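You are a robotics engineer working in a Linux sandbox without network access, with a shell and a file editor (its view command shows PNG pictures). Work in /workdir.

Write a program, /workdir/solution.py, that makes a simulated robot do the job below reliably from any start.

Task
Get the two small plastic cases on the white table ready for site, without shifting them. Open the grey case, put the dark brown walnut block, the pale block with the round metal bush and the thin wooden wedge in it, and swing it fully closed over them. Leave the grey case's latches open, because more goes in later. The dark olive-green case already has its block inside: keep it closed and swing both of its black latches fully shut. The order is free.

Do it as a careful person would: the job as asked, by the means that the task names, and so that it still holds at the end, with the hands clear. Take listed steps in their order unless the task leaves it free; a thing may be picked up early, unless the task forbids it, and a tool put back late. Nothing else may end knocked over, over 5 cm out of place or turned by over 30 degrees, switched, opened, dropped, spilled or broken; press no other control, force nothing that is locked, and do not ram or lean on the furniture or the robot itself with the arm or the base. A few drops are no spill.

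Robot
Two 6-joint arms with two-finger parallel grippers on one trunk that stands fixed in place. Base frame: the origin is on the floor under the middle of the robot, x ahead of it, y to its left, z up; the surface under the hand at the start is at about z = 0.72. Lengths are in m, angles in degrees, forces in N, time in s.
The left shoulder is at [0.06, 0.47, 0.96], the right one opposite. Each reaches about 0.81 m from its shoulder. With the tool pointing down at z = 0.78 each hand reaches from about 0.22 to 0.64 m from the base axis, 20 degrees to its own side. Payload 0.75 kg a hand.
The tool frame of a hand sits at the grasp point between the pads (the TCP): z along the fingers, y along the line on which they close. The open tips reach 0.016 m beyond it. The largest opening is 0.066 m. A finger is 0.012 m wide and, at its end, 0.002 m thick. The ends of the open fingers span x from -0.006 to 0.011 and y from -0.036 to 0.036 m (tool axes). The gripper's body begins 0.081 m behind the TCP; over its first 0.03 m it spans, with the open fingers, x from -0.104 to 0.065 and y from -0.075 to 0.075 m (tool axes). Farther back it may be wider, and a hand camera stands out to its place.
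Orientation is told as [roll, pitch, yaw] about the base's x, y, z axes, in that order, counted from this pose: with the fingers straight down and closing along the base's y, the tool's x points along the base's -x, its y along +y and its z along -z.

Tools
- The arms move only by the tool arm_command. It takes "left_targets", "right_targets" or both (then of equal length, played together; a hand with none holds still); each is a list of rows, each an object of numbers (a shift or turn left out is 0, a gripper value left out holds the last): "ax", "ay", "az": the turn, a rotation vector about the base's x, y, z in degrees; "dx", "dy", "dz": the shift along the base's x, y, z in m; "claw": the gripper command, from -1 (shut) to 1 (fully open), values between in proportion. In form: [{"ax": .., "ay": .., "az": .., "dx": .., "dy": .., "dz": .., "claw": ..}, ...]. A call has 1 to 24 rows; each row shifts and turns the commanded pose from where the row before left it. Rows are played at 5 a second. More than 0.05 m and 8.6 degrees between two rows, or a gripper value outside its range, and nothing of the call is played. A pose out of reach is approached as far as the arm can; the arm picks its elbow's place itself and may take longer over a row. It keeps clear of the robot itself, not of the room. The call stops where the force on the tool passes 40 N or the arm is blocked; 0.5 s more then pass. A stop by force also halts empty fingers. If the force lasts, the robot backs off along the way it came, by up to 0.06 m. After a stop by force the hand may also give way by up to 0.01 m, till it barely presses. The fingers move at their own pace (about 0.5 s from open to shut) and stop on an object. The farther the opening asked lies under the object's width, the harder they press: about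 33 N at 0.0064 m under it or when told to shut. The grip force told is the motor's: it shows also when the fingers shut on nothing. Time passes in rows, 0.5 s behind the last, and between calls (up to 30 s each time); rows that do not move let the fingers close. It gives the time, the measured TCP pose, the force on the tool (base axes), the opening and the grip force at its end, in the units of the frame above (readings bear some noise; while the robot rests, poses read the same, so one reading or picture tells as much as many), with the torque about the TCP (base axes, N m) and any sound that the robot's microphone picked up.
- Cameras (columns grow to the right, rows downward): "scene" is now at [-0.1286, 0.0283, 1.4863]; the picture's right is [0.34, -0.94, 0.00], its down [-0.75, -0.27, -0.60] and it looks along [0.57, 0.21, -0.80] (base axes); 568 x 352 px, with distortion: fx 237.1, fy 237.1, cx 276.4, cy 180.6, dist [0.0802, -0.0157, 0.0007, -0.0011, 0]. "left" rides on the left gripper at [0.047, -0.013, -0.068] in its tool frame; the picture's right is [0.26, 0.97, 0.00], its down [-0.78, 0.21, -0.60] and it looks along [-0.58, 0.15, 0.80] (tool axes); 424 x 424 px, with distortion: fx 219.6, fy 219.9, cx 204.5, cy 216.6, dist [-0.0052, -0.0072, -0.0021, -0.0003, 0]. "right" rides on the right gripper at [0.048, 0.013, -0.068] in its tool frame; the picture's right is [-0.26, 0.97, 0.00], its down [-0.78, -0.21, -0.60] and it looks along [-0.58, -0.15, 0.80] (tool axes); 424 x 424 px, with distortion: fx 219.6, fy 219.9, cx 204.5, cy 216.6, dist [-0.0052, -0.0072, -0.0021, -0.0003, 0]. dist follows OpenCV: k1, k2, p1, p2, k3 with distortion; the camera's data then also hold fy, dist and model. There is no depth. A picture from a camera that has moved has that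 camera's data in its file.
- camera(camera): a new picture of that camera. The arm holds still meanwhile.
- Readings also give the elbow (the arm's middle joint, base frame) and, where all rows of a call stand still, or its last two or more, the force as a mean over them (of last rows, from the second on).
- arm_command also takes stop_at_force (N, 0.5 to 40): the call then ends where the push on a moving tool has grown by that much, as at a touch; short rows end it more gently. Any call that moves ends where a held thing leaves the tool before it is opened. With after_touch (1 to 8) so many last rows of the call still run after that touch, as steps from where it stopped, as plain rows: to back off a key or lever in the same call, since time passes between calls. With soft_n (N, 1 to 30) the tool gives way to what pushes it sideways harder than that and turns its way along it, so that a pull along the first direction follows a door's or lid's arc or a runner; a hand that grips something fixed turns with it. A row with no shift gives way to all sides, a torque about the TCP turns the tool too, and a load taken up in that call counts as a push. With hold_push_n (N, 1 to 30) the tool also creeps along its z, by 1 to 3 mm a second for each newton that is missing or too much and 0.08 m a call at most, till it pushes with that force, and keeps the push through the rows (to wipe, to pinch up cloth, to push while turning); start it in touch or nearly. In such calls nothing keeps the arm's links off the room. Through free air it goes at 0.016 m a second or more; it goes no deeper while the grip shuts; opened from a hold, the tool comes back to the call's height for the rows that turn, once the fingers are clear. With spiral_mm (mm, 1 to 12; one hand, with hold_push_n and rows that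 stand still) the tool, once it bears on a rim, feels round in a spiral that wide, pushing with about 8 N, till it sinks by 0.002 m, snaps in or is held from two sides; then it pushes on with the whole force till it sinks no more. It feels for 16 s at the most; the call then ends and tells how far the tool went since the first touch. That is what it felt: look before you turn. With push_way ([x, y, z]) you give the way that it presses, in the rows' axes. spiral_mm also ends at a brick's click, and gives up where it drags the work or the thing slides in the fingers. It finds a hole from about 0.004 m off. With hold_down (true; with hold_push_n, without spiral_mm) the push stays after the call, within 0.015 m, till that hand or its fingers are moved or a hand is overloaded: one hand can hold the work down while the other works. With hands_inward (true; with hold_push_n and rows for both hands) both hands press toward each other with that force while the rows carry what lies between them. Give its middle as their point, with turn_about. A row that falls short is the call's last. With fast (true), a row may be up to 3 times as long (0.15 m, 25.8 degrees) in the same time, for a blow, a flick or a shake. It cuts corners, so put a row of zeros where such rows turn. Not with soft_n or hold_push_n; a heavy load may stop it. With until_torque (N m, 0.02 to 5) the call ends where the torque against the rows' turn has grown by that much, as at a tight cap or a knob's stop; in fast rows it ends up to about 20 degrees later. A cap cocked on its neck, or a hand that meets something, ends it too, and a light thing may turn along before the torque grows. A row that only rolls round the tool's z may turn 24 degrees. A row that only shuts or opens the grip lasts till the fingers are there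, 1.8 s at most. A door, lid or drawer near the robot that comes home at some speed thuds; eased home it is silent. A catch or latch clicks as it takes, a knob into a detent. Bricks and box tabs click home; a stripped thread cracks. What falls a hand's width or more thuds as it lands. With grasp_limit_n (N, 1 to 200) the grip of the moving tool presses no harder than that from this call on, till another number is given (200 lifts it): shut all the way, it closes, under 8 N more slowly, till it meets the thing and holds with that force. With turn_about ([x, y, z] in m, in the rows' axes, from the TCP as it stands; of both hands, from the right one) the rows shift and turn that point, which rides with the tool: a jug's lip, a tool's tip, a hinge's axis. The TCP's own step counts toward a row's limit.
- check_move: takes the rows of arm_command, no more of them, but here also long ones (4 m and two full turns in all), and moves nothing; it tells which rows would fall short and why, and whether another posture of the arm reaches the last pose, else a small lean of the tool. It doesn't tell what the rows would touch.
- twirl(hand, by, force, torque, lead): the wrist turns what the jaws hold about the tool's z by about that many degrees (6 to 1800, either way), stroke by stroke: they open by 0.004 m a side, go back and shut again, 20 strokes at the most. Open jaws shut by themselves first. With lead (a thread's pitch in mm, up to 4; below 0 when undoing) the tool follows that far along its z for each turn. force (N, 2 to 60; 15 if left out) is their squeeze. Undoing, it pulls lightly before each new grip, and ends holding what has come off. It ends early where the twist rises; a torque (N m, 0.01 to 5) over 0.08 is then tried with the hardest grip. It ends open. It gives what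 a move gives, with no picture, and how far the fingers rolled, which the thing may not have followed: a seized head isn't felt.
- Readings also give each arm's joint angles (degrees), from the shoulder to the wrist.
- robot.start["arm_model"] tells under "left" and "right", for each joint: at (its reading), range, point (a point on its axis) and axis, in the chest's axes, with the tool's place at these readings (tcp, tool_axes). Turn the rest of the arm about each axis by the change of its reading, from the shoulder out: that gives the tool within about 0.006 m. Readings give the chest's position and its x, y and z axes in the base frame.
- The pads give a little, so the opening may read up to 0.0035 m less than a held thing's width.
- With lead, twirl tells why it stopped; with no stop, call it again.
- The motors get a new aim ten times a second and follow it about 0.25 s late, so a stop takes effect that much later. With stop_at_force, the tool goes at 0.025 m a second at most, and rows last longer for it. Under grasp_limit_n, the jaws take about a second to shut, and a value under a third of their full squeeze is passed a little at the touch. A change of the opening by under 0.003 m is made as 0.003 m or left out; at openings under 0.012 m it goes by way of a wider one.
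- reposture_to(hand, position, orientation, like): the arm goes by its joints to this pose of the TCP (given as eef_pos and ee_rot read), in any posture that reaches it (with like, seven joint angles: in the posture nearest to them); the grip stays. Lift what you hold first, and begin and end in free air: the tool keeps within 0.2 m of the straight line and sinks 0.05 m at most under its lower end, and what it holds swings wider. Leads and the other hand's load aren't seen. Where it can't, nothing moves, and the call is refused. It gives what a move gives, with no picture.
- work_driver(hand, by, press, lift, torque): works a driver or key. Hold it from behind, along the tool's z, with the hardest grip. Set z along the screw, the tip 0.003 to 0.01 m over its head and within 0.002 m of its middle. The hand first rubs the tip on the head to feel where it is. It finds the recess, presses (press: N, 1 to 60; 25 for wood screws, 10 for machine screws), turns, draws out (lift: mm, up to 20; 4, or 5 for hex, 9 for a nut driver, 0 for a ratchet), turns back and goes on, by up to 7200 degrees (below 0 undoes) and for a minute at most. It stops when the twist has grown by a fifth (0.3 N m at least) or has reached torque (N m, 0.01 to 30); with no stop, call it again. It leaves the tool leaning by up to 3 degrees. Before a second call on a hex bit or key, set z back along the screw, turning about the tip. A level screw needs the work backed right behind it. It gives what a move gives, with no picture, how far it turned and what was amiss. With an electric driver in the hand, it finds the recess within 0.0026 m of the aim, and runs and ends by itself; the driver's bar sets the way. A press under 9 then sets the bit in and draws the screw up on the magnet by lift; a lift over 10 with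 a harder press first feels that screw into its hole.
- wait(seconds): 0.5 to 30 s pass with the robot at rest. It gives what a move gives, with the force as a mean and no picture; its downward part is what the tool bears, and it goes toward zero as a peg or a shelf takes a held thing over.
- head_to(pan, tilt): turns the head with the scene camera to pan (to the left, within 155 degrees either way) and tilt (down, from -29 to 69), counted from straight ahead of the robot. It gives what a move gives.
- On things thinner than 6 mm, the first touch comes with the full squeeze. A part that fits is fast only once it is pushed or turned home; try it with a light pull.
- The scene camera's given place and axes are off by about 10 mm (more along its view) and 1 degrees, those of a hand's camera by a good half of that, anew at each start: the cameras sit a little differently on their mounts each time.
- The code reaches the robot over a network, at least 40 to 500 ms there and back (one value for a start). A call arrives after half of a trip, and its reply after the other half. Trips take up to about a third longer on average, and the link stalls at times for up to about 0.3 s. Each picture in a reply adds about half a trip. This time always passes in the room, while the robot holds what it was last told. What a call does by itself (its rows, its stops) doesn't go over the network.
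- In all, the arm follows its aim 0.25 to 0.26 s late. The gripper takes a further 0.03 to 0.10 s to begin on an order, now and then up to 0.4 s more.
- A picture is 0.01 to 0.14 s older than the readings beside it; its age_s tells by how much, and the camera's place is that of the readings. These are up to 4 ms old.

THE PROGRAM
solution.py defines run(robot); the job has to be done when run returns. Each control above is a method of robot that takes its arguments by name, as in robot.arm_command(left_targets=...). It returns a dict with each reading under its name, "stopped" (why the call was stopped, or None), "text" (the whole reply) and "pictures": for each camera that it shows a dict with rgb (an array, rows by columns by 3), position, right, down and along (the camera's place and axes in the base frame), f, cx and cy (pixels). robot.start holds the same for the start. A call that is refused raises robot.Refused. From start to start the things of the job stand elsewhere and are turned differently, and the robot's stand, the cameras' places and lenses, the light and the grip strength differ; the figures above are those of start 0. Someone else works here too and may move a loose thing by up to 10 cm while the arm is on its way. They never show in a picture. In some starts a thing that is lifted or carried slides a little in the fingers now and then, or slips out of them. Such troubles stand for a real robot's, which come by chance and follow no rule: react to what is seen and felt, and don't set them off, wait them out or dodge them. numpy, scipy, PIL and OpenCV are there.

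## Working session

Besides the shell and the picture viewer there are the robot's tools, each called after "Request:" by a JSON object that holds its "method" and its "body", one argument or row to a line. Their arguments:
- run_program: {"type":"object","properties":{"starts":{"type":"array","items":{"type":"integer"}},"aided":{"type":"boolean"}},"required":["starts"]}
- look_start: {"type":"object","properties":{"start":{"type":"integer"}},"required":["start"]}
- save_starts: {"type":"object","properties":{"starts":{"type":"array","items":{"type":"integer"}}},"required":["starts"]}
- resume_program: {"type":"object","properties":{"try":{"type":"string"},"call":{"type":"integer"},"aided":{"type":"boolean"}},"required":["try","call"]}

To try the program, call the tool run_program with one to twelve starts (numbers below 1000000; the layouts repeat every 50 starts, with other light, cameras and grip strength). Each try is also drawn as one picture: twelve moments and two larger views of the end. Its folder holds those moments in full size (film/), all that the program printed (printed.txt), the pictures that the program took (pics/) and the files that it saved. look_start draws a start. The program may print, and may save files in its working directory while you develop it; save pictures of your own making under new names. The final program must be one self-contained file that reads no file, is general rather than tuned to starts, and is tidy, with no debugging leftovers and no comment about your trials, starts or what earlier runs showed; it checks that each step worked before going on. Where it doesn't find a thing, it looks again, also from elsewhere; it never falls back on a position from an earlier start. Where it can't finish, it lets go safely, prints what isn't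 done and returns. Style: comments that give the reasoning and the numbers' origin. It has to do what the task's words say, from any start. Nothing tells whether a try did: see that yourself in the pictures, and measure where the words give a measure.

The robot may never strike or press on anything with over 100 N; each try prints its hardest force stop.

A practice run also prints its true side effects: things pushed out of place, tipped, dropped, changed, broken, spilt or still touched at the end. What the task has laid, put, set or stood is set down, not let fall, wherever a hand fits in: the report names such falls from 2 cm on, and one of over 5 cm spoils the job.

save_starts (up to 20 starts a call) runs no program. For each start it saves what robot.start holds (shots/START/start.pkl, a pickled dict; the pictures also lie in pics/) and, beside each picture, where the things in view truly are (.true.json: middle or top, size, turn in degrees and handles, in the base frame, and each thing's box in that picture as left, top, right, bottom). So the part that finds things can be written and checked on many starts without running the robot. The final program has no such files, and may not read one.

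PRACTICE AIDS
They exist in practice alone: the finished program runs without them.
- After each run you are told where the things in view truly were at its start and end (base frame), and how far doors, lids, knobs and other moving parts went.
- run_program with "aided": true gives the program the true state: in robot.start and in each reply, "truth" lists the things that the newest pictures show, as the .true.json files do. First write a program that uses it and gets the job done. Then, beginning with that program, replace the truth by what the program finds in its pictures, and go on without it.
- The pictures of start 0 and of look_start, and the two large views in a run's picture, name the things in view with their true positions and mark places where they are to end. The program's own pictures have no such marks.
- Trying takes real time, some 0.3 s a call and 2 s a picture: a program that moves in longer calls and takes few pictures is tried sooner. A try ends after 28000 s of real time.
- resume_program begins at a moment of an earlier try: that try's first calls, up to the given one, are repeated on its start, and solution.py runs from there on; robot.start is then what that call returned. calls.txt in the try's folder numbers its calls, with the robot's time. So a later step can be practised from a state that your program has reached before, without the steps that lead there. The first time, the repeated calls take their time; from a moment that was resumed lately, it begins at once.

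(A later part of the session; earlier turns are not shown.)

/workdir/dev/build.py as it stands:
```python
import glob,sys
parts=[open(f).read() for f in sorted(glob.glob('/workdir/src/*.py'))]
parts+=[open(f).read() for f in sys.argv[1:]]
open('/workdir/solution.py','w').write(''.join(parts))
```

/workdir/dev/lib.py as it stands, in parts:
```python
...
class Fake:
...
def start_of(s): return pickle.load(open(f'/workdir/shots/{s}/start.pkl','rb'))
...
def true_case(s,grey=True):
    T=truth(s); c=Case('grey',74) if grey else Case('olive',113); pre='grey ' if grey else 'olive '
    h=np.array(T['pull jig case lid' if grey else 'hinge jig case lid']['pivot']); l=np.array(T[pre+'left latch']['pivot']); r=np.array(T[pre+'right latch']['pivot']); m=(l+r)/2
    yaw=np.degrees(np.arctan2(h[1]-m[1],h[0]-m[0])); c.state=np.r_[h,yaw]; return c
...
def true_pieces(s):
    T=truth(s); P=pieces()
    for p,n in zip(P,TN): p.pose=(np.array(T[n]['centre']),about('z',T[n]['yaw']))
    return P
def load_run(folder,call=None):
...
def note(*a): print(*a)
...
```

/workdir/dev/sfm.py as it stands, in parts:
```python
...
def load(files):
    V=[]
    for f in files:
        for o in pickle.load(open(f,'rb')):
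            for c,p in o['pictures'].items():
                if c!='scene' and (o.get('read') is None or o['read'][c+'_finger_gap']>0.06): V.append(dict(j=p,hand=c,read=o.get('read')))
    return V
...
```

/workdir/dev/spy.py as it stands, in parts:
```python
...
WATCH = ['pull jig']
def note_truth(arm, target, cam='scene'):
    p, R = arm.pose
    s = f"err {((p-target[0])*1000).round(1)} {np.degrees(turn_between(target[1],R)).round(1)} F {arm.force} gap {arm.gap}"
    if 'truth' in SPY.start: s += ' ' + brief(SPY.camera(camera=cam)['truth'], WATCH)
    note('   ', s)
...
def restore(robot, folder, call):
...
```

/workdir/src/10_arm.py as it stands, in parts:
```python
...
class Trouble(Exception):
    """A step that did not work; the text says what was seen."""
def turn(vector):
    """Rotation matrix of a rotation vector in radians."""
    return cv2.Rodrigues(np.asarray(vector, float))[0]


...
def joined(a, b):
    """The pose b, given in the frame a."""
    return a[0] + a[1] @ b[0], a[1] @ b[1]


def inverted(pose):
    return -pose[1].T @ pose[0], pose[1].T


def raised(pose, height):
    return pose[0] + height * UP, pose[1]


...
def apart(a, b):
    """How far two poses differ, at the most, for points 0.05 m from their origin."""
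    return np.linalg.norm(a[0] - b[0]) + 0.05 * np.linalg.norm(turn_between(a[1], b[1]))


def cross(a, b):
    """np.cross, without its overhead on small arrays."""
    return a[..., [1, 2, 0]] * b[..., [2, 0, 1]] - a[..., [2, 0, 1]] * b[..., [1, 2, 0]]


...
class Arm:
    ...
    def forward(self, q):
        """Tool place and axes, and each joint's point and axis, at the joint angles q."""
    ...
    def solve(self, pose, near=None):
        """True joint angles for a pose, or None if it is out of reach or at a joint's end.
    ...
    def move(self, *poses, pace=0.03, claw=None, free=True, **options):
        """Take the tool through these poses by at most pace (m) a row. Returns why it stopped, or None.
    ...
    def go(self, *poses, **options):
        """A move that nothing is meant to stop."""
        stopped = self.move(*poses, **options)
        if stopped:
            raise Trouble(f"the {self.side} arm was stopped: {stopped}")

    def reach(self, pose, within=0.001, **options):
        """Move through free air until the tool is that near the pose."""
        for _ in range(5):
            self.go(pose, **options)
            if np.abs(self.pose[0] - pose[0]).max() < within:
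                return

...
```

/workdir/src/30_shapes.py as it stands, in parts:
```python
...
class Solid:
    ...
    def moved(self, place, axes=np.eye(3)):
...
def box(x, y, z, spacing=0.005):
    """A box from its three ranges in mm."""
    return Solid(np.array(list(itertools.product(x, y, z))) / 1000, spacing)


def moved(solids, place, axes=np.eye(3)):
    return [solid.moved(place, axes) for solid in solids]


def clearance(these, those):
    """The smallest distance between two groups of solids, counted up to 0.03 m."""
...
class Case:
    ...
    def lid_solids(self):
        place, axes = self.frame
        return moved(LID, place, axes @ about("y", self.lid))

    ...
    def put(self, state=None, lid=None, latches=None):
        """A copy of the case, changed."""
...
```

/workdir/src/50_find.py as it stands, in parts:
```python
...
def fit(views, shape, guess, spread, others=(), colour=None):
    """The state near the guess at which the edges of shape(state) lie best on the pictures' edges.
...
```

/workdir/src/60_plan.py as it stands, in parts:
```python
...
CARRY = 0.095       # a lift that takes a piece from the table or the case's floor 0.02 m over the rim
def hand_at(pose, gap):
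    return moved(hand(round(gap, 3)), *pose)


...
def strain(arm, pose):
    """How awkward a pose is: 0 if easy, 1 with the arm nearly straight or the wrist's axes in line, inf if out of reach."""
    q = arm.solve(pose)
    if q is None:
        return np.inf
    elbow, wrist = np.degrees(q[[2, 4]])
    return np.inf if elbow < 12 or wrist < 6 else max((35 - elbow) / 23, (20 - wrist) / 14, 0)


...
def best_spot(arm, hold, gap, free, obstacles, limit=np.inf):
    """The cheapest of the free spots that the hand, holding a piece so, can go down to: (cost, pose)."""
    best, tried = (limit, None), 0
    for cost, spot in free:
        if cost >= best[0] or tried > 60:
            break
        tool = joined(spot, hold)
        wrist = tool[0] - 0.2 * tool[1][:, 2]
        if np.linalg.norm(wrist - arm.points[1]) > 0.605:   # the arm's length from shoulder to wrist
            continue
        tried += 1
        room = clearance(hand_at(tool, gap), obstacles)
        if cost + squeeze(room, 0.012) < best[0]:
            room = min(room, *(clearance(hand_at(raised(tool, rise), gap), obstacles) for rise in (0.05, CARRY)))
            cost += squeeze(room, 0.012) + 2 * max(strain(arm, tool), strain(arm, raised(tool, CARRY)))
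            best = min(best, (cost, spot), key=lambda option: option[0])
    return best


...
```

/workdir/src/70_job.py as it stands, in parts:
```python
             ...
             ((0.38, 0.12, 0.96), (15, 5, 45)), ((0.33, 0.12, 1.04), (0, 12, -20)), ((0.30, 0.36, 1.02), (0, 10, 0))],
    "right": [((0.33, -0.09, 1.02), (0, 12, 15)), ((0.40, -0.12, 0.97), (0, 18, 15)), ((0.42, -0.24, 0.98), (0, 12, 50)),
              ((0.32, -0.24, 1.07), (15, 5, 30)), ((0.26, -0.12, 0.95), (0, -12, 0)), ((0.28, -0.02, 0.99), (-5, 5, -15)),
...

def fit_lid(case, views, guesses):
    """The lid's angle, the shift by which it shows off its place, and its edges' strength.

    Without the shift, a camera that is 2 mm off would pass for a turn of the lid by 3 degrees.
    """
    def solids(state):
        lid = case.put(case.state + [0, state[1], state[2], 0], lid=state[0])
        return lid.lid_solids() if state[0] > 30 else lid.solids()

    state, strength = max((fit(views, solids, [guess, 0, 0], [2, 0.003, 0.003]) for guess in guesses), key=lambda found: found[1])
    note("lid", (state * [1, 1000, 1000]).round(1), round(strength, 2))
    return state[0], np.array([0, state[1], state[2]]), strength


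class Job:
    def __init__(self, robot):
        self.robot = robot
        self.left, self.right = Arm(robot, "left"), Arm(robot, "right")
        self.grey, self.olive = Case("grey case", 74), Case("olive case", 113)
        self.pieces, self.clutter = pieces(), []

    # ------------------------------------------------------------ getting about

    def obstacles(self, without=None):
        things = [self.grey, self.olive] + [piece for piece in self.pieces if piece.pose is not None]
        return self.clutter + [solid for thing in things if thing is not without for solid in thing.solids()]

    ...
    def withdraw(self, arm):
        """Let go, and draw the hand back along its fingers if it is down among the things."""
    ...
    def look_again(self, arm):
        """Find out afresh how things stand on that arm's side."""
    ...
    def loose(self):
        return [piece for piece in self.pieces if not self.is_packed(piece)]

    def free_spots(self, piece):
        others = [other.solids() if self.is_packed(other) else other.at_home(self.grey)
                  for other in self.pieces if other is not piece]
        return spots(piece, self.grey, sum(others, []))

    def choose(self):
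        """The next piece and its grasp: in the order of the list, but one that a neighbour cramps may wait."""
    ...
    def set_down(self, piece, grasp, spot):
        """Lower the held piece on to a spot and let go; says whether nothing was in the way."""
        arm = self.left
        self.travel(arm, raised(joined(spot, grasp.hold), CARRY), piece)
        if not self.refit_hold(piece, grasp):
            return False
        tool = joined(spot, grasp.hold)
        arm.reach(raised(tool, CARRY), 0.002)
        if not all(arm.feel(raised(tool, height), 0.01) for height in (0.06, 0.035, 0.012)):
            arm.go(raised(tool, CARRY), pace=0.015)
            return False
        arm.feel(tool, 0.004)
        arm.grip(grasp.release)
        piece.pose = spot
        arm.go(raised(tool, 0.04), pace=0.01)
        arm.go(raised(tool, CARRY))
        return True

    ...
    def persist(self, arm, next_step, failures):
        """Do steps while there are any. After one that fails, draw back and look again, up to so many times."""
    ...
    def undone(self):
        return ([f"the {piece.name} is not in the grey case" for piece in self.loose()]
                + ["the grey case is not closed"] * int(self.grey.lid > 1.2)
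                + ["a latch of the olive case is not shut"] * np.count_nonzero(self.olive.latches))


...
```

```bash
cd /workdir && sed -n '/c9[4-9]\]\|c10[0-9]\]/p' runs/023_start6/notes.txt | cut -c1-200; sed -n 100,108p runs/023_start6/calls.txt | cut -c1-300; sed -n '/c10[0-9]\]\|c11[0-9]\]\|c12[0-2]\]/p' runs/023_start2/notes.txt | cut -c1-200;  sed -n 104,112p runs/023_start2/calls.txt | cut -c1-200
cat > dev/t34.py <<'E'
from lib import *
run,a,b=sys.argv[1],int(sys.argv[2]),int(sys.argv[3])
job,V=load_run(run)
for m in pickle.load(open(f'/workdir/runs/{run}/moves.pkl','rb')):
    if a<=m['call']<=b:
        arm=getattr(job,m['side']); f=lambda q:(arm.forward(q+arm.offsets)[0]*1000).round(1)
        print(m['call'],f(m['q0']),'->',f(m['q1']),'want',f(m['want']),'q',np.degrees(m['q1']).round(),'F',m['F'],m['gap'],(m['r'] or '')[:30])
E
cd dev; python3 t34.py 023_start6 100 107;  python3 t34.py 023_start2 103 112
```

```text
[157 c94] lid [81.8  2.3 -2.3] 0.56
[157 c94] mark pull  l 80.8 | hinge l -0.0 | pull c [519 205 758] -90.0 1 | hingec [529 -90 776] -90.0 0
[157 c94] pack bushed block cost 0.2 room 9 hold [-9.  0.  5.] shift [-21.  12.   4.]
[164 c97] near bushed block [300.  246.5 738.6] yaw 71.2 tilt 0.0 0.43 TRUE bushelock [302 244 741] 71.0 1 | brassbush 0.0
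[164 c97] near wedge [297.1 137.8 729. ] yaw -113.3 tilt 0.0 0.49 TRUE oak wedge [299 136 729] -114.0 0
[164 c97] near walnut block None 0.0 TRUE roughlock [391 404 740] -11.0 0
[167 c99] near bushed block [300.2 246.7 739.4] yaw 71.3 tilt 0.0 0.35 TRUE bushelock [302 244 741] 71.0 1 | brassbush 0.0
[167 c99] near wedge [297.7 137.1 728.3] yaw -113.3 tilt 0.0 0.57 TRUE oak wedge [299 136 729] -114.0 0
[167 c99] near walnut block None 0.0 TRUE roughlock [391 404 740] -11.0 0
[171 c101]    feel [-0.   0.6  0. ] [ 1.1 -3.3  5.5]
[173 c102]    feel [-0.7  0.2 -0.5] [ 2.3 -3.4  5.7]
[174 c103] gap 0.0594
[179 c105] STOPPED stopped in row 8 (left hand): the held thing left the tool; the commanded pose is now the measured one
[179 c105] HEARD thud
[179 c105] TROUBLE the left arm was stopped: stopped in row 8 (left hand): the held thing left the tool; the commanded pose is now the measured one
[181 c106] mark pull c [519 205 758] -90.0 1 | hinge l -0.0 | hingec [529 -90 776] -90.0 0 | pull  l 80.8
100 169.8 s arm_command
101 171.2 s arm_command
102 172.8 s arm_command
103 174.3 s arm_command
104 176.3 s arm_command
105 179.4 s arm_command
106 181.0 s arm_command
107 185.9 s arm_command
108 186.1 s camera
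[200 c100]    feel [ 0.4 -1.1  1. ] [ 4.  -4.   4.6]
[202 c101] gap 0.0288
[204 c103] in hand [-0.1  0.1  1.3 -1.4] 0.51 0.51 gap 0.0288 [358.5  61.  820.1] yaw -103.3 tilt 2.1 TRUE oak wedge [357  63 820] -103.0 1
[221 c107] in hand [ 0.4  0.1 -0.9  0.4] 0.56 0.56 gap 0.0288 [585.8 166.7 823.3] yaw -0.5 tilt 2.0 TRUE oak wedge [583 170 823] 0.0 1
[223 c108] STOPPED stopped in row 2 (left hand): the force on the tool passed its limit at 40 N (the readings are from after the stop); the commanded pose is now the mea
[243 c113]    feel [ 0.5 -1.7 -2.2] [ 3.3 -3.3  6.2]
[244 c114]    feel [ 0.5 -1.  -0.1] [ 3.4 -4.   5.9]
[246 c115]    feel [-0.4  0.7 -0.7] [ 0.7 -3.   5.1]
[248 c116]    feel [-0.7  0.2  0.8] [ 2.3 -3.6  4.9]
[250 c117]    feel [-0.2  0.2  0.3] [ 1.6 -4.   5.2]
[251 c118]    feel [ 0.2  0.3 -1.1] [ 3.4 -3.4  5.1]
[253 c119]    feel [-0.6  0.9  0. ] [ 3.  -4.5  4.3]
[255 c120]    feel [-0.8  0.4  0.2] [ 2.5 -3.9  4.4]
[256 c121]    feel [-0.4  0.9 -1.3] [-3.1  4.2  5.7]
[258 c122]    feel [ 2.  -2.9  7.6] [-5.2  6.5 12. ]
[258 c122] TROUBLE the left arm was stopped: stopped in row 2 (left hand): the force on the tool passed its limit at 40 N (the readings are from after the stop); the commanded pose is now the measured
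104 211.0 s arm_command
105 216.6 s arm_command
106 220.7 s arm_command
107 221.1 s camera
108 223.4 s arm_command
109 224.7 s arm_command
110 230.7 s arm_command
111 236.6 s arm_command
112 240.9 s arm_command
100 [293.7 231.5 785.1] -> [294.7 232.5 778.8] want [295.3 232.  779. ] q [ 50.  22. 120. -10.  44. -47.] F [ 1.  -3.2  5.3] 0.066 
101 [294.7 232.5 778.8] -> [296.  234.9 765.3] want [296.  234.3 765.2] q [ 50.  24. 120. -12.  41. -46.] F [ 1.1 -3.3  5.5] 0.066 
102 [296.  234.9 765.3] -> [296.5 238.  744. ] want [297.2 237.8 744.6] q [ 49.  28. 121. -12.  37. -46.] F [ 2.3 -3.4  5.7] 0.066 
104 [296.7 238.2 743.8] -> [275.7 249.5 746.8] want [276.4 249.8 748.6] q [ 51.  25. 126. -13.  36. -44.] F [  8.1  -9.3 -10.4] 0.0594 
105 [275.7 249.5 746.8] -> [278.7 247.  841.1] want [276.4 249.8 839.6] q [ 51.  10. 123.  -9.  52. -49.] F [ 3.8 -3.1  1.5] 0.0 stopped in row 8 (left hand): 
107 [278.8 247.1 841.1] -> [335.8 241.6 996.9] want [ 330.  250. 1000.] q [37.  9. 91.  6. 93. 23.] F [-12.2   8.5  -4. ] 0.066 
106 [361.7  78.7 831.4] -> [565.8 165.7 833.8] want [568.5 166.9 838.5] q [  30.   62.   30.    2.   90. -153.] F [-31.4  17.6  -0.8] 0.0288 
108 [565.8 165.7 833.8] -> [568.8 165.4 837. ] want [568.2 167.  837.6] q [  30.   61.   33.    1.   87. -152.] F [15.6 -9.7  1.7] 0.0288 stopped in row 2 (left hand): 
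109 [568.8 165.4 837. ] -> [568.3 164.4 822.9] want [568.8 165.4 837. ] q [  30.   60.   37.    1.   83. -152.] F [ 28.4 -15.9  -2.7] 0.0288 
112 [568.3 164.4 822.9] -> [365.   78.5 863.5] want [361.8  78.2 834.1] q [ 51.  33.  80.   3.  66. 124.] F [ 2.  -4.1  5.5] 0.0288 
```

```bash
cd /workdir && cat > dev/t35.py <<'E'
from lib import *
rows=[]
for d in sorted(glob.glob('/workdir/runs/02[23]_start*')):
    job,V=load_run(d.split('/')[-1]); T=[]
    for m in pickle.load(open(d+'/moves.pkl','rb')):
        arm=getattr(job,m['side']); p,R,pts,w=arm.forward(m['q1']); J=np.r_[cross(w,p-pts).T,w.T]
        tau=J.T@np.r_[m['F'],m['T']]; rows.append((np.degrees(m['q1'][2]),np.degrees(m['q1'][4]),np.linalg.norm(m['F']),m['call'],d[-8:],m['side']))
        if m['side']=='left' and m['gap']>0.064: T.append(np.abs(tau))
    print(d[-8:],np.percentile(T,50,axis=0).round(2),np.percentile(T,90,axis=0).round(2))
E=np.array([r[:3] for r in rows])
for a in range(20,140,10):
    k=(E[:,0]>=a)&(E[:,0]<a+10)
    if k.any(): print(a,k.sum(),np.percentile(E[k,2],[50,90,100]).round())
for r in sorted(rows,key=lambda r:-r[2])[:25]: print(np.round(r[:3]),*r[3:])
E
cd dev; python3 t35.py
```

```text
2_start0 [0.39 1.93 2.15 0.32 1.4  0.04] [1.12 3.94 4.11 0.81 2.36 0.08]
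_start10 [0.65 1.9  2.78 0.47 1.83 0.06] [1.13 4.06 4.63 0.9  2.85 0.1 ]
3_start1 [0.47 2.05 3.3  0.39 2.06 0.04] [1.57 4.28 5.12 1.2  3.08 0.08]
3_start2 [0.45 1.83 3.65 0.34 2.28 0.04] [1.55 3.98 5.78 0.92 3.64 0.09]
3_start3 [0.64 2.21 3.08 0.54 1.63 0.04] [1.55 4.67 4.63 1.11 3.09 0.09]
3_start4 [0.46 1.79 3.09 0.28 1.63 0.06] [1.28 4.25 5.13 1.04 2.87 0.11]
3_start5 [0.41 1.87 2.6  0.47 1.54 0.05] [1.17 4.05 4.61 0.95 2.68 0.1 ]
3_start6 [0.4  1.39 3.89 0.28 2.29 0.03] [1.18 2.83 5.5  0.79 3.43 0.07]
30 10 [ 9. 36. 36.]
40 17 [29. 30. 35.]
50 100 [22. 27. 31.]
60 81 [20. 26. 30.]
70 82 [19. 22. 24.]
80 220 [16. 20. 24.]
90 146 [15. 19. 22.]
100 148 [14. 16. 21.]
110 160 [11. 16. 20.]
120 174 [12. 16. 18.]
130 96 [10. 15. 18.]
[32. 79. 36.] 210 3_start2 left
[30. 90. 36.] 106 3_start2 left
[48. 72. 35.] 159 3_start2 left
[37. 83. 33.] 109 3_start2 left
[56. 67. 31.] 177 3_start3 left
[46. 75. 31.] 157 3_start2 left
[56. 76. 30.] 107 3_start1 left
[ 47. 108.  30.] 22 3_start6 right
[60. 64. 30.] 170 3_start4 left
[62. 63. 30.] 171 3_start4 left
[ 48. 107.  29.] 22 3_start3 right
[53. 80. 29.] 105 3_start1 left
[ 47. 108.  29.] 22 3_start4 right
[ 46. 108.  29.] 22 3_start2 right
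[59. 66. 29.] 160 2_start0 left
[49. 73. 29.] 158 3_start1 left
[ 48. 108.  29.] 22 3_start5 right
[ 46. 109.  29.] 22 _start10 right
[52. 38. 28.] 88 3_start2 left
[61. 73. 28.] 119 3_start3 left
[60. 38. 28.] 89 3_start2 left
[68. 75. 28.] 185 3_start2 left
[52. 64. 28.] 161 3_start2 left
[51. 99. 28.] 30 3_start3 right
[54. 69. 27.] 162 3_start6 left
```

```bash
cd /workdir && cat > dev/t36.py <<'E'
from lib import *
for run,n in (('022_start0',198),('022_start10',199),('023_start1',0),('023_start2',250),('023_start3',0),('023_start4',0),('023_start5',0)):
    job,V=load_run(run); n=n or max(k for k in V if isinstance(k,int)); c=job.grey
    if run.endswith('t2'): job,V=load_run(run,max(k for k in pickle.load(open(f'/workdir/runs/{run}/log.pkl','rb'))[1] if k<240)); c=job.grey
    out=[]
    for g in (0,2,4,8):
        s,k=fit([V[n]],lambda s:c.put(s[:4],lid=s[4]).solids(),np.r_[c.state,g],[.003,.003,.003,1,.5]); out.append((round(float(s[4]),1),round(k,2)))
        if g==0: d=((s[:4]-c.state)*[1000,1000,1000,1]).round(1)
    print(run,out,d)
E
cd dev; python3 t36.py; cat t25.py
```

```text
022_start0 [(0.0, 0.61), (2.6, 0.54), (4.8, 0.51), (8.2, 0.47)] [-2.2  0.6  0.7  0.2]
022_start10 [(-0.1, 0.54), (2.7, 0.47), (2.8, 0.47), (8.4, 0.38)] [-0.7 -1.   0.6 -0.1]
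023_start1 [(0.0, 0.59), (2.5, 0.51), (4.7, 0.48), (8.0, 0.42)] [-0.9 -0.3 -0.2  0.1]
023_start2 [(-0.1, 0.5), (2.9, 0.43), (4.3, 0.39), (8.6, 0.34)] [-2.7 -2.8 -2.2 -0.4]
023_start3 [(0.1, 0.5), (2.7, 0.44), (2.7, 0.42), (6.9, 0.39)] [-0.8  0.1 -0.3 -0.1]
023_start4 [(-0.2, 0.51), (2.7, 0.42), (4.9, 0.41), (8.0, 0.35)] [ 0.  -2.1  0.7 -0.3]
023_start5 [(0.1, 0.61), (2.6, 0.53), (2.7, 0.52), (8.2, 0.43)] [-2.1 -0.4 -0.7 -0.2]
exec(open('/workdir/dev/lib.py').read())
def tote(g): return [box((280,570),(590,900),(720,1060),0.01).moved(np.array([g.state[0]-0.683,g.state[1]-0.256,0]))]
if __name__=='__main__':
  for s in range(int(sys.argv[1]),int(sys.argv[2])):
    a=Arm(Fake(start_of(s)),'left'); g=true_case(s).put(lid=82); o=true_case(s,False).put(latches=[0,0]); P=true_pieces(s); packed=[];out=[];t=time.time()
    while len(packed)<3:
        opts=[]
        for p in P:
            if p in packed: continue
            obs=g.solids()+o.solids()+tote(g)+[x for r in P if r is not p for x in r.solids()]
            free=spots(p,g,[x for r in P if r is not p for x in (r.solids() if r in packed else r.at_home(g))]); G=best_grasp(a,p,free,obs)
            if G is not None:
                opts.append((p,G))
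                if G.room>0.006 and G.cost<3: opts=opts[-1:]; break
        if not opts: out.append('NONE'); break
        p,G=min(opts,key=lambda o:o[1].cost+squeeze(o[1].room,0.008))
        loc=joined(inverted(g.frame),G.spot); tool=joined(G.spot,G.hold)
        obs=g.solids()+[x for r in P if r is not p for x in r.solids()]
        out.append(f"{p.name[:3]} c{G.cost:.1f} x{G.hold[0][0]*1000:.0f} t{np.degrees(np.arccos(-tool[1][2,2])):.0f} r{G.room*1000:.0f}/{clearance(hand_at(tool,G.release),obs)*1000:.0f} {(loc[0][:2]*1000).round().astype(int)} y{np.degrees(np.arctan2(-tool[1][1,0],-tool[1][0,0])):.0f}")
        p.pose=G.spot; packed.append(p)
    print(s,f'{time.time()-t:.0f}s',' | '.join(out),flush=True)
```

```bash
cd /workdir && python3 - <<'E'
p='src/70_job.py'; s=open(p).read()
a=s.index('def fit_lid'); b=s.index('class Job')
s=s[:a]+'''def fit_lid(case, views, guesses):
    """The lid's angle, the shift by which the case shows off its place, and the edges' strength.

    Without the shift, a camera that is 2 mm off would pass for a turn of the lid by 3 degrees.
    A low lid is judged against the case's body; for an upright one, a shift ahead is a turn.
    """
    def fit_from(guess):
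        def solids(state):
            other = case.put(case.state + np.r_[state[1:], 0], lid=state[0])
            return other.solids() if guess < 30 else other.lid_solids()

        return fit(views, solids, [guess, 0, 0, 0], [1, 0.003, 0.003, 0.003] if guess < 30 else [2, 1e-6, 0.003, 0.003])

    state, strength = max(map(fit_from, guesses), key=lambda found: found[1])
    note("lid", (state * [1, 1000, 1000, 1000]).round(1), round(strength, 2))
    return state[0], state[1:], strength


'''+s[b:]
s=s.replace("((0.42, -0.24, 0.98), (0, 12, 50))","((0.40, -0.24, 0.98), (0, 12, 50))")
s=s.replace("arm.reach(raised(tool, CARRY), 0.002)","arm.reach(raised(tool, CARRY), 0.004)") 
open(p,'w').write(s)
p='src/60_plan.py'; s=open(p).read()
s=s.replace('''    """How awkward a pose is: 0 if easy, 1 with the arm nearly straight or the wrist's axes in line, inf if out of reach."""
''','''    """How awkward a pose is: 0 if easy, inf if out of reach, more with the wrist's axes in line or the elbow stretched.

    With the elbow bent by 45 degrees or less, friction alone reads 30 to 40 N, which can stop a move.
    """
''')
s=s.replace("return np.inf if elbow < 12 or wrist < 6 else max((35 - elbow) / 23, (20 - wrist) / 14, 0)","return np.inf if elbow < 25 or wrist < 6 else max(max(70 - elbow, 0) ** 2 / 20 ** 2, (20 - wrist) / 14)")
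s=s.replace("> 0.605:   # the arm's length from shoulder to wrist","> 0.595:   # the arm's length from shoulder to wrist")
open(p,'w').write(s)
E
cat > dev/t25.py <<'E'
exec(open('/workdir/dev/lib.py').read())
def tote(g): return [box((280,570),(590,900),(720,1060),0.01).moved(np.array([g.state[0]-0.683,g.state[1]-0.256,0]))]
def true_job(s):
    job=Job(Fake(start_of(s))); job.grey=true_case(s).put(lid=82); job.olive=true_case(s,False).put(latches=[0,0]); job.pieces=true_pieces(s); job.clutter=tote(job.grey); return job
if __name__=='__main__':
  for s in eval(sys.argv[1]):
    job=true_job(s); a=job.left; g=job.grey; out=[];t=time.time()
    while job.loose():
        try: p,G=job.choose()
        except Trouble as e: out.append(str(e)); break
        obs=job.obstacles(p); _,spot=best_spot(a,G.hold,G.release,job.free_spots(p),obs)
        loc=joined(inverted(g.frame),spot); tool=joined(spot,G.hold); el=min(np.degrees(a.solve(x)[2]) for x in (tool,raised(tool,CARRY)))
        out.append(f"{p.name[:3]} c{G.cost:.1f} x{G.hold[0][0]*1000:.0f} t{np.degrees(np.arccos(-tool[1][2,2])):.0f} r{G.room*1000:.0f}/{clearance(hand_at(tool,G.release),obs)*1000:.0f} e{el:.0f}")
        p.pose=spot
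    print(s,(g.state[:2]*1000).round(),f'{time.time()-t:.0f}s',' | '.join(out),flush=True)
E
cd dev; python3 t36.py >/dev/null; (python3 t25.py "range(0,20)" > a.txt &  python3 t25.py "range(20,40)" > b.txt; wait); cat a.txt b.txt
```

```text
0 [683. 256.] 2s wed c0.0 x-18 t0 r19/17 e70 | bus c1.1 x3 t10 r8/15 e100 | wal c0.5 x-9 t10 r21/15 e63
1 [682. 206.] 2s wed c0.1 x-14 t10 r19/16 e71 | bus c0.0 x4 t0 r13/14 e86 | wal c1.2 x-9 t10 r30/12 e65
2 [733. 206.] 5s wed c0.2 x-8 t10 r12/16 e54 | bus c4.0 x4 t0 r15/28 e70 | wal c1.4 x3 t20 r27/15 e56
3 [682. 206.] 3s wed c0.1 x-14 t10 r19/16 e71 | bus c2.4 x28 t0 r8/9 e80 | wal c1.2 x-9 t10 r12/12 e65
4 [682. 206.] 2s wed c0.1 x-14 t10 r19/16 e71 | bus c0.0 x4 t0 r16/14 e86 | wal c1.2 x-9 t10 r10/12 e65
5 [683. 256.] 2s wed c0.0 x-18 t0 r14/17 e70 | bus c2.4 x-28 t0 r9/9 e86 | wal c0.5 x-9 t10 r25/15 e63
6 [682. 206.] 3s bus c0.2 x-9 t10 r9/15 e74 | wed c1.8 x8 t30 r4/4 e79 | wal c0.2 x9 t10 r21/12 e66
7 [732. 156.] 6s wed c0.1 x-21 t10 r21/16 e48 | bus c1.4 x-16 t0 r27/12 e67 | wal c2.3 x21 t20 r5/12 e52
8 [682. 206.] 3s wed c0.0 x-12 t0 r11/17 e60 | bus c4.0 x2 t0 r10/16 e84 | wal c6.9 x51 t10 r4/9 e78
9 [682. 206.] 2s wed c1.3 x-35 t20 r8/16 e81 | bus c4.0 x4 t0 r9/30 e83 | wal c1.5 x3 t20 r10/13 e69
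10 [682. 256.] 2s wed c0.1 x-24 t0 r13/17 e73 | bus c4.0 x4 t0 r10/28 e90 | wal c5.4 x-46 t0 r7/11 e70
11 [682. 206.] 3s wed c0.1 x-14 t10 r19/16 e71 | bus c1.2 x-3 t10 r9/15 e95 | wal c1.2 x9 t10 r11/12 e65
12 [682. 256.] 2s wed c0.0 x-12 t0 r9/17 e70 | bus c4.0 x0 t0 r24/19 e92 | wal c1.1 x-3 t10 r9/15 e69
13 [683. 256.] 2s wed c0.0 x-12 t0 r16/17 e70 | bus c1.9 x-21 t10 r8/8 e76 | wal c0.2 x-3 t10 r21/15 e65
14 [682. 206.] 3s wed c0.8 x-29 t20 r9/16 e81 | bus c1.9 x21 t10 r7/12 e70 | wal c1.5 x3 t20 r25/13 e71
15 [733. 206.] 3s wed c0.2 x-27 t10 r17/16 e60 | bus c0.1 x-2 t0 r8/14 e73 | wal c1.5 x-9 t20 r22/13 e56
16 [682. 256.] 1s wed c0.0 x-12 t0 r18/17 e70 | bus c1.2 x-3 t10 r9/15 e102 | wal c0.2 x3 t10 r21/15 e65
17 [682. 206.] 2s wed c0.1 x-14 t10 r19/16 e71 | bus c0.0 x4 t0 r30/14 e86 | wal c1.2 x-9 t10 r30/12 e65
18 [683. 256.] 2s wed c0.0 x-18 t0 r11/17 e70 | bus c4.0 x2 t0 r17/16 e91 | wal c0.5 x9 t10 r26/15 e62
19 [683. 256.] 2s wed c0.5 x-4 t10 r10/16 e56 | bus c1.9 x-21 t10 r8/9 e76 | wal c0.2 x-3 t10 r25/15 e67
20 [682. 206.] 3s wed c0.1 x-14 t10 r19/16 e71 | wal c1.2 x-3 t10 r10/14 e61 | bus c4.0 x2 t0 r15/16 e84
21 [732. 206.] 4s wed c0.2 x-27 t10 r17/16 e60 | bus c0.1 x-10 t0 r9/14 e75 | wal c2.3 x-15 t20 r15/11 e61
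22 [732. 156.] 6s wed c0.1 x-21 t10 r22/16 e48 | bus c4.0 x-2 t0 r16/16 e62 | wal c1.0 x-3 t30 r9/10 e54
23 [733. 206.] 4s wed c0.2 x-27 t10 r17/16 e60 | bus c4.0 x-2 t0 r17/15 e70 | wal c0.9 x21 t10 r16/8 e51
24 [682. 206.] 3s wed c0.1 x-14 t10 r19/16 e71 | bus c4.0 x2 t0 r10/16 e84 | wal c1.2 x-9 t10 r30/12 e65
25 [682. 206.] 2s wed c0.1 x-14 t10 r19/16 e71 | bus c0.2 x-3 t10 r8/13 e96 | wal c1.2 x9 t10 r17/12 e65
26 [682. 256.] 1s wed c0.0 x-18 t0 r14/17 e71 | bus c0.1 x10 t0 r11/15 e96 | wal c0.5 x-9 t10 r21/15 e63
27 [682. 206.] 3s wed c0.1 x-24 t0 r12/17 e64 | wal c0.2 x3 t10 r21/15 e56 | bus c2.4 x-28 t0 r8/12 e90
28 [682. 206.] 3s wed c0.1 x-14 t10 r16/16 e71 | bus c0.0 x4 t0 r11/14 e86 | wal c1.2 x-9 t10 r13/12 e65
29 [682. 206.] 2s wed c0.1 x-14 t10 r15/16 e71 | bus c0.0 x4 t0 r8/14 e86 | wal c1.2 x9 t10 r15/12 e65
30 [682. 206.] 2s wed c0.1 x-14 t10 r19/16 e71 | bus c4.0 x4 t0 r9/28 e83 | wal c1.2 x-9 t10 r21/12 e65
31 [732. 256.] 3s wed c0.1 x-21 t10 r22/16 e66 | bus c0.0 x4 t0 r20/14 e79 | wal c1.2 x9 t10 r30/12 e53
32 [682. 206.] 3s wed c0.1 x-14 t10 r19/16 e71 | bus c0.0 x-4 t0 r8/14 e88 | wal c1.2 x9 t10 r15/12 e65
33 [732. 156.] 6s wed c0.1 x-21 t10 r21/16 e48 | bus c1.4 x16 t0 r8/12 e67 | wal c1.0 x3 t30 r20/10 e55
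34 [683. 206.] 2s wed c0.1 x-14 t10 r15/16 e70 | bus c0.0 x4 t0 r15/14 e85 | wal c1.2 x-9 t10 r8/12 e65
35 [683. 206.] 2s wed c0.1 x-14 t10 r15/16 e70 | bus c2.4 x-28 t0 r9/9 e79 | wal c1.5 x-15 t10 r10/12 e65
36 [683. 256.] 2s wed c0.0 x-18 t0 r14/17 e70 | bus c2.4 x-28 t0 r9/9 e86 | wal c0.5 x-9 t10 r23/15 e62
37 [682. 206.] 3s wed c0.1 x-24 t0 r17/17 e65 | bus c4.0 x2 t0 r10/16 e84 | wal c0.2 x3 t10 r17/15 e56
38 [682. 256.] 1s wed c0.1 x-12 t0 r11/17 e69 | bus c1.1 x-10 t0 r8/15 e95 | wal c0.5 x9 t10 r21/15 e63
39 [683. 256.] 2s wed c0.0 x-18 t0 r14/17 e70 | bus c2.4 x-28 t0 r9/9 e86 | wal c0.5 x9 t10 r21/15 e63
```

```bash
cd /workdir && python3 - <<'E'
p='src/10_arm.py'; s=open(p).read()
s=s.replace('''        """A move that nothing is meant to stop."""
        stopped = self.move(*poses, **options)
        if stopped:
            raise Trouble(f"the {self.side} arm was stopped: {stopped}")
''','''        """A move that nothing is meant to stop. With the elbow stretched, friction alone can; then it goes on."""
        for _ in range(3):
            stopped = self.move(*poses, **options)
            if not stopped:
                return
            if "force" not in stopped or self.q[2] > np.radians(60):
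                break
            poses = poses[np.argmin([apart(pose, self.pose) for pose in poses]):]
        raise Trouble(f"the {self.side} arm was stopped: {stopped}")
''')
open(p,'w').write(s)
E
cat > dev/e5.py <<'E'
def main(robot):
    job = restore(robot, '023_start6', 94); arm = job.left
    m = [m for m in pickle.load(open('/workdir/runs/023_start6/moves.pkl', 'rb')) if m['call'] == 104][0]
    arm.command = arm.forward(m['cmd'])[:2]; arm.sag = m['sag']
    WATCH[:] = ['bushed', 'latch']; p = arm.pose
    note_truth(arm, p, 'left')
    r = arm.move(raised(p, 0.091), pace=0.015)
    note_truth(arm, p, 'left'); note_truth(arm, p, 'left')
E
python3 dev/build.py dev/spy.py dev/e5.py
```

```text
(no output)
```

Request:
{"method": "resume_program", "body": {
  "try": "023_start6",
  "call": 104,
  "aided": true
}}

```text
start 6: the program ran to its end; ended at 180 s after 4 calls; force stops 0; side effects: jig case lid was changed; bushed block was dropped, not set down; bushed block was let fall 7 cm into its place; picture: runs/024_start6/film.png
truly, at the start (base frame, m): rough walnut block middle [0.391, 0.404, 0.74], turned -11.0 degrees; bushed block middle [0.302, 0.244, 0.741], turned 71.0 degrees; left latch middle [0.374, -0.02, 0.804], turned to 70.0 degrees (shut 0.0, open 70.0); right latch middle [0.374, -0.161, 0.804], turned to 70.0 degrees (shut 0.0, open 70.0); oak wedge middle [0.299, 0.136, 0.729], turned -114.0 degrees; hinge jig case lid middle [0.548, -0.09, 0.854], turned to -0.0 degrees (shut 0.0, open 105.0); right latch middle [0.364, 0.133, 0.765], turned to 70.0 degrees (shut 0.0, open 70.0); hinge jig case middle [0.529, -0.09, 0.776], turned -90.0 degrees; brass bush middle [0.301, 0.244, 0.765], slid to 0.0 (shut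 0.0, open 0.016); left latch middle [0.364, 0.274, 0.765], turned to 70.0 degrees (shut 0.0, open 70.0); pull jig case lid middle [0.537, 0.205, 0.815], turned to -0.0 degrees (shut 0.0, open 105.0); shop rag middle [0.468, 0.151, 0.721], its own corners [[0.614, 0.04, 0.721], [0.572, 0.295, 0.721], [0.332, 0.26, 0.721], [0.373, 0.004, 0.721]], 100% lying open; pull jig case middle [0.519, 0.205, 0.757], turned -90.0 degrees
truly, at the end (base frame, m): rough walnut block middle [0.391, 0.404, 0.74], turned -11.0 degrees; pull jig case inside top [0.54, 0.205, 0.727], turned -90.0 degrees; bushed block middle [0.261, 0.246, 0.74], turned 84.0 degrees; left latch middle [0.401, -0.02, 0.825], turned to 0.1 degrees (shut 0.0, open 70.0); right latch middle [0.401, -0.161, 0.824], turned to 0.0 degrees (shut 0.0, open 70.0); oak wedge middle [0.299, 0.136, 0.729], turned -114.0 degrees; brass bush middle [0.261, 0.246, 0.765], slid to 0.0 (shut 0.0, open 0.016); left latch middle [0.364, 0.274, 0.767], turned to 70.0 degrees (shut 0.0, open 70.0); right latch middle [0.365, 0.133, 0.767], turned to 70.0 degrees (shut 0.0, open 70.0); shop rag middle [0.468, 0.151, 0.721], its own corners [[0.614, 0.04, 0.721], [0.572, 0.295, 0.721], [0.332, 0.26, 0.721], [0.373, 0.004, 0.721]], 100% lying open; pull jig case middle [0.519, 0.205, 0.758], turned -90.0 degrees; nut driver middle [0.335, 0.579, 0.853], turned 90.0 degrees; hinge jig case lid middle [0.548, -0.091, 0.854], turned to -0.0 degrees (shut 0.0, open 105.0); pull jig case lid middle [0.682, 0.206, 0.94], turned to 80.8 degrees (shut 0.0, open 105.0); hinge jig case middle [0.529, -0.09, 0.776], turned -90.0 degrees; battery pack middle [0.712, 0.26, 0.758], turned 90.0 degrees
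truly, parts that move: left latch turns from 0 (shut) to 70 (open) degrees: 70 at the start, 0.1 to 70 on the way, 0.1 at the end; right latch turns from 0 (shut) to 70 (open) degrees: 70 at the start, 0 to 70 on the way, 0 at the end; hinge jig case lid turns from 0 (shut) to 105 (open) degrees: -0 at the start, -0 to -0 on the way, -0 at the end; right latch turns from 0 (shut) to 70 (open) degrees: 70 at the start, 70 to 70 on the way, 70 at the end; brass bush slides from 0 (shut) to 16 (open) mm: 0 at the start, 0 to 0 on the way, 0 at the end; left latch turns from 0 (shut) to 70 (open) degrees: 70 at the start, 70 to 70 on the way, 70 at the end; pull jig case lid turns from 0 (shut) to 105 (open) degrees: -0 at the start, -0 to 80.8 on the way, 80.8 at the end; right latch turns from 0 (shut) to 70 (open) degrees: 10.2 at the start, 0 to 10.2 on the way, 0 at the end
cpu 0
```

```bash
cd /workdir && ls runs/024*/ runs/024*/film; cat runs/024*/notes.txt | cut -c1-220
```

```text
runs/024_start6/:
calls.txt
film
film.png
log.pkl
moves.pkl
notes.txt
pics
printed.txt
solution.py

runs/024_start6/film:
00_0s.png
01_13s.png
02_26s.png
03_40s.png
04_74s.png
05_85s.png
06_102s.png
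07_116s.png
08_129s.png
09_145s.png
10_163s.png
11_180s.png
[0 c95]     err [0. 0. 0.] [0. 0. 0.] F [  9.   -9.7 -11.5] gap 0.0594 bushelock [279 256 744] 71.0 1 | left atch 0.1 | rightatch 0.0 | left atch 70.0 | rightatch 70.0
[180 c96] STOPPED stopped in row 8 (left hand): the held thing left the tool; the commanded pose is now the measured one
[180 c97]     err [ 1.3 -5.1 91.9] [-0.3 -0.4 -0.5] F [ 2.7 -2.8  2.1] gap 0.0 bushelock [261 246 740] 84.0 0 | left atch 0.1 | rightatch 0.0 | left atch 70.0 | rightatch 70.0
[180 c98]     err [ 1.3 -5.1 91.9] [-0.3 -0.4 -0.5] F [ 2.7 -2.8  2.1] gap 0.0 bushelock [261 246 740] 84.0 0 | left atch 0.1 | rightatch 0.0 | left atch 70.0 | rightatch 70.0
```

```bash
cd /workdir && cat >> dev/e5.py <<'E'
    job.withdraw(arm); job.look_again(arm); job.persist(job.left, job.grey_step, 3); print(job.undone())
E
python3 dev/build.py dev/spy.py dev/e5.py
```

```text
(no output)
```

Request:
{"method": "resume_program", "body": {
  "try": "023_start6",
  "call": 104,
  "aided": true
}}

```text
start 6: the program ran to its end; ended at 294 s after 68 calls; force stops 0; side effects: jig case lid was changed; picture: runs/025_start6/film.png
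truly, at the start (base frame, m): rough walnut block middle [0.391, 0.404, 0.74], turned -11.0 degrees; bushed block middle [0.302, 0.244, 0.741], turned 71.0 degrees; left latch middle [0.374, -0.02, 0.804], turned to 70.0 degrees (shut 0.0, open 70.0); right latch middle [0.374, -0.161, 0.804], turned to 70.0 degrees (shut 0.0, open 70.0); oak wedge middle [0.299, 0.136, 0.729], turned -114.0 degrees; hinge jig case lid middle [0.548, -0.09, 0.854], turned to -0.0 degrees (shut 0.0, open 105.0); right latch middle [0.364, 0.133, 0.765], turned to 70.0 degrees (shut 0.0, open 70.0); hinge jig case middle [0.529, -0.09, 0.776], turned -90.0 degrees; brass bush middle [0.301, 0.244, 0.765], slid to 0.0 (shut 0.0, open 0.016); left latch middle [0.364, 0.274, 0.765], turned to 70.0 degrees (shut 0.0, open 70.0); pull jig case lid middle [0.537, 0.205, 0.815], turned to -0.0 degrees (shut 0.0, open 105.0); shop rag middle [0.468, 0.151, 0.721], its own corners [[0.614, 0.04, 0.721], [0.572, 0.295, 0.721], [0.332, 0.26, 0.721], [0.373, 0.004, 0.721]], 100% lying open; pull jig case middle [0.519, 0.205, 0.757], turned -90.0 degrees
truly, at the end (base frame, m): rough walnut block middle [0.391, 0.404, 0.74], turned -11.0 degrees; pull jig case inside top [0.54, 0.205, 0.726], turned -90.0 degrees; bushed block middle [0.464, 0.225, 0.747], turned 1.0 degrees; left latch middle [0.401, -0.02, 0.825], turned to 0.1 degrees (shut 0.0, open 70.0); right latch middle [0.401, -0.161, 0.824], turned to 0.0 degrees (shut 0.0, open 70.0); oak wedge middle [0.299, 0.136, 0.729], turned -114.0 degrees; right latch middle [0.365, 0.133, 0.766], turned to 70.0 degrees (shut 0.0, open 70.0); left latch middle [0.364, 0.274, 0.765], turned to 70.0 degrees (shut 0.0, open 70.0); brass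 bush middle [0.464, 0.225, 0.771], slid to 0.0 (shut 0.0, open 0.016); shop rag middle [0.468, 0.151, 0.721], its own corners [[0.614, 0.04, 0.721], [0.572, 0.295, 0.721], [0.332, 0.26, 0.721], [0.373, 0.004, 0.721]], 100% lying open; pull jig case middle [0.519, 0.205, 0.757], turned -90.0 degrees; hinge jig case lid middle [0.548, -0.091, 0.854], turned to -0.0 degrees (shut 0.0, open 105.0); nut driver middle [0.335, 0.579, 0.853], turned 90.0 degrees; hinge jig case middle [0.529, -0.09, 0.776], turned -90.0 degrees; pull jig case lid middle [0.68, 0.206, 0.941], turned to 80.9 degrees (shut 0.0, open 105.0)
truly, parts that move: left latch turns from 0 (shut) to 70 (open) degrees: 70 at the start, 0.1 to 70 on the way, 0.1 at the end; right latch turns from 0 (shut) to 70 (open) degrees: 70 at the start, 0 to 70 on the way, 0 at the end; hinge jig case lid turns from 0 (shut) to 105 (open) degrees: -0 at the start, -0 to -0 on the way, -0 at the end; right latch turns from 0 (shut) to 70 (open) degrees: 70 at the start, 70 to 70 on the way, 70 at the end; brass bush slides from 0 (shut) to 16 (open) mm: 0 at the start, 0 to 0 on the way, 0 at the end; left latch turns from 0 (shut) to 70 (open) degrees: 70 at the start, 70 to 70 on the way, 70 at the end; pull jig case lid turns from 0 (shut) to 105 (open) degrees: -0 at the start, -0 to 80.9 on the way, 80.9 at the end; left latch turns from 0 (shut) to 70 (open) degrees: 70 at the start, 70 to 70 on the way, 70 at the end
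A step failed: the left arm was stopped: it fell short.
 File "solution.py", line 842, in fit
    weights = np.concatenate([probe[3] for probe in probes])
ValueError: need at least one array to concatenate

cpu 13
```

```bash
cd /workdir && python3 dev/digest.py 025 | cut -c1-330
```

```text
== 025_start6
     File "solution.py", line 1507, in pack
       if not self.approach(piece, grasp):
              ~~~~~~~~~~~~~^^^^^^^^^^^^^^
     File "solution.py", line 1431, in approach
       self.travel(arm, backed(joined(piece.pose, grasp.hold), 0.07), claw=grasp.gap)
       ~~~~~~~~~~~^^^^^^^^^^^^^^^^^^^^^^^^^^^^^^^^^^^^^^^^^^^^^^^^^^^^^^^^^^^^^^^^^^^
     File "solution.py", line 1209, in travel
       arm.go(*[pose for pose, _ in way], claw=claw)
       ~~~~~~^^^^^^^^^^^^^^^^^^^^^^^^^^^^^^^^^^^^^^^
     File "solution.py", line 251, in go
       raise Trouble(f"the {self.side} arm was stopped: {stopped}")
   <run_path>.Trouble: the left arm was stopped: it fell short
   During handling of the above exception, another exception occurred:
   Traceback (most recent call last):
     File "solution.py", line 1283, in look_again
       angle, _, strength = fit_lid(self.grey, views, range(0, 106, 7))
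                            ~~~~~~~^^^^^^^^^^^^^^^^^^^^^^^^^^^^^^^^^^^^
     File "solution.py", line 1175, in fit_lid
       state, strength = max(map(fit_from, guesses), key=lambda found: found[1])
                         ~~~^^^^^^^^^^^^^^^^^^^^^^^^^^^^^^^^^^^^^^^^^^^^^^^^^^^^
     File "solution.py", line 1173, in fit_from
       return fit(views, solids, [guess, 0, 0, 0], [1, 0.003, 0.003, 0.003] if guess < 30 else [2, 1e-6, 0.003, 0.003])
     File "solution.py", line 842, in fit
       weights = np.concatenate([probe[3] for probe in probes])
   ValueError: need at least one array to concatenate
   
   !! c95 err [0. 0. 0.] [0. 0. 0.] F [  9.   -9.7 -11.5] gap 0.0594 bushelock [279 256 744] 71.0 1 | left atch 0.1 | rightatch 0.0 | left atch 70.0 | rightatch 
   !! c96 STOPPED stopped in row 8 (left hand): the held thing left the tool; the commanded pose is now the measured one 
   !! c97 err [ 1.  -4.7 92.4] [-0.4 -0.2 -0.6] F [ 2.9 -2.9  0.8] gap 0.0 bushelock [266 229 740] 29.0 0 | left atch 0.1 | rightatch 0.0 | left atch 70.0 | rig 
   !! c98 err [ 1.  -4.7 92.4] [-0.4 -0.2 -0.6] F [ 2.9 -2.9  0.8] gap 0.0 bushelock [266 229 740] 29.0 0 | left atch 0.1 | rightatch 0.0 | left atch 70.0 | rig lid 83.5/0.74 0.52 w0.74 e2 b0.49 e2 w0.59 e2 
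   c117 bushed c0 r11 s0 n0.34 e2 n0.34 e1 h0.30 e2 h0.43 e3 SLID[0.2, 0.1, 5.1, -0.1] s0.53 e4 
   c143 wedge c2 r3 s0 
   !! c145 TROUBLE the left arm was stopped: it fell short 
   !! c162 Traceback (most recent call last):
```

```bash
cd /workdir/dev && python3 t34.py 025_start6 140 163 | cut -c1-190; python3 - <<'E'
import pickle,numpy as np
np.set_printoptions(suppress=True)
for m in pickle.load(open('/workdir/runs/025_start6/moves.pkl','rb')):
    if 143<=m['call']<=149: print(m['call'],m['n'],np.degrees(m['q0']).round(),np.degrees(m['want']).round(),np.degrees(m['cmd']).round(),m['sag'].round(3))
s=pickle.load(open('/workdir/shots/6/start.pkl','rb')); print(s['arm_model']['left']['range'])
E
tail -22 /workdir/runs/025_start6/calls.txt | tr '\n' ';'
```

```text
145 34 [30. 31. 84.  2. 65. 33.] [ 68.  43.  80. -19.  80. 145.] [ 68.  42.  81. -20.  78. 146.] [ 0.001  0.     0.007 -0.032 -0.017 -0.003]
148 28 [ 71.  35.  92. -14.  75. 139.] [36.  8. 92.  7. 94. 22.] [35.  6. 92.  8. 94. 21.] [ 0.001  0.     0.007 -0.032 -0.017 -0.003]
[[-175.0, 175.0], [-104.0, 70.0], [0.0, 0.0], [2.0, 178.0], [-175.0, 175.0], [-105.0, 126.0], [-175.0, 175.0]]
151 258.4 s arm_command;152 259.7 s arm_command;153 259.9 s camera;154 266.0 s arm_command;155 267.7 s arm_command;156 269.1 s arm_command;157 270.5 s arm_command;158 272.3 s arm_command;159 273.4 s arm_command;160 276.3 s arm_command;161 277.8 s arm_command;162 280.0 s arm_command;163 281.4 s arm_command;164 284.7 s arm_command;165 286.2 s arm_command;166 287.1 s arm_command;167 288.0 s arm_command;168 289.0 s arm_command;169 289.9 s arm_command;170 290.9 s arm_command;171 291.8 s arm_command;172 293.7 s arm_command;Traceback (most recent call last):
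  File "/workdir/dev/t34.py", line 3, in <module>
    job,V=load_run(run)
          ~~~~~~~~^^^^^
  File "/workdir/dev/lib.py", line 78, in load_run
    S=states[call or max(states)]; job=Job(Fake(start_of(int(folder.split('start')[1])) if 'arm_model' not in start else start))
                                       ~~~^^^^^^^^^^^^^^^^^^^^^^^^^^^^^^^^^^^^^^^^^^^^^^^^^^^^^^^^^^^^^^^^^^^^^^^^^^^^^^^^^^^^^^
  File "/workdir/src/70_job.py", line 59, in __init__
    self.left, self.right = Arm(robot, "left"), Arm(robot, "right")
                            ~~~^^^^^^^^^^^^^^^
  File "/workdir/src/10_arm.py", line 107, in __init__
    place, axes = camera_pose(start["pictures"][side])
                              ~~~~~~~~~~~~~~~~~^^^^^^
KeyError: 'left'
```

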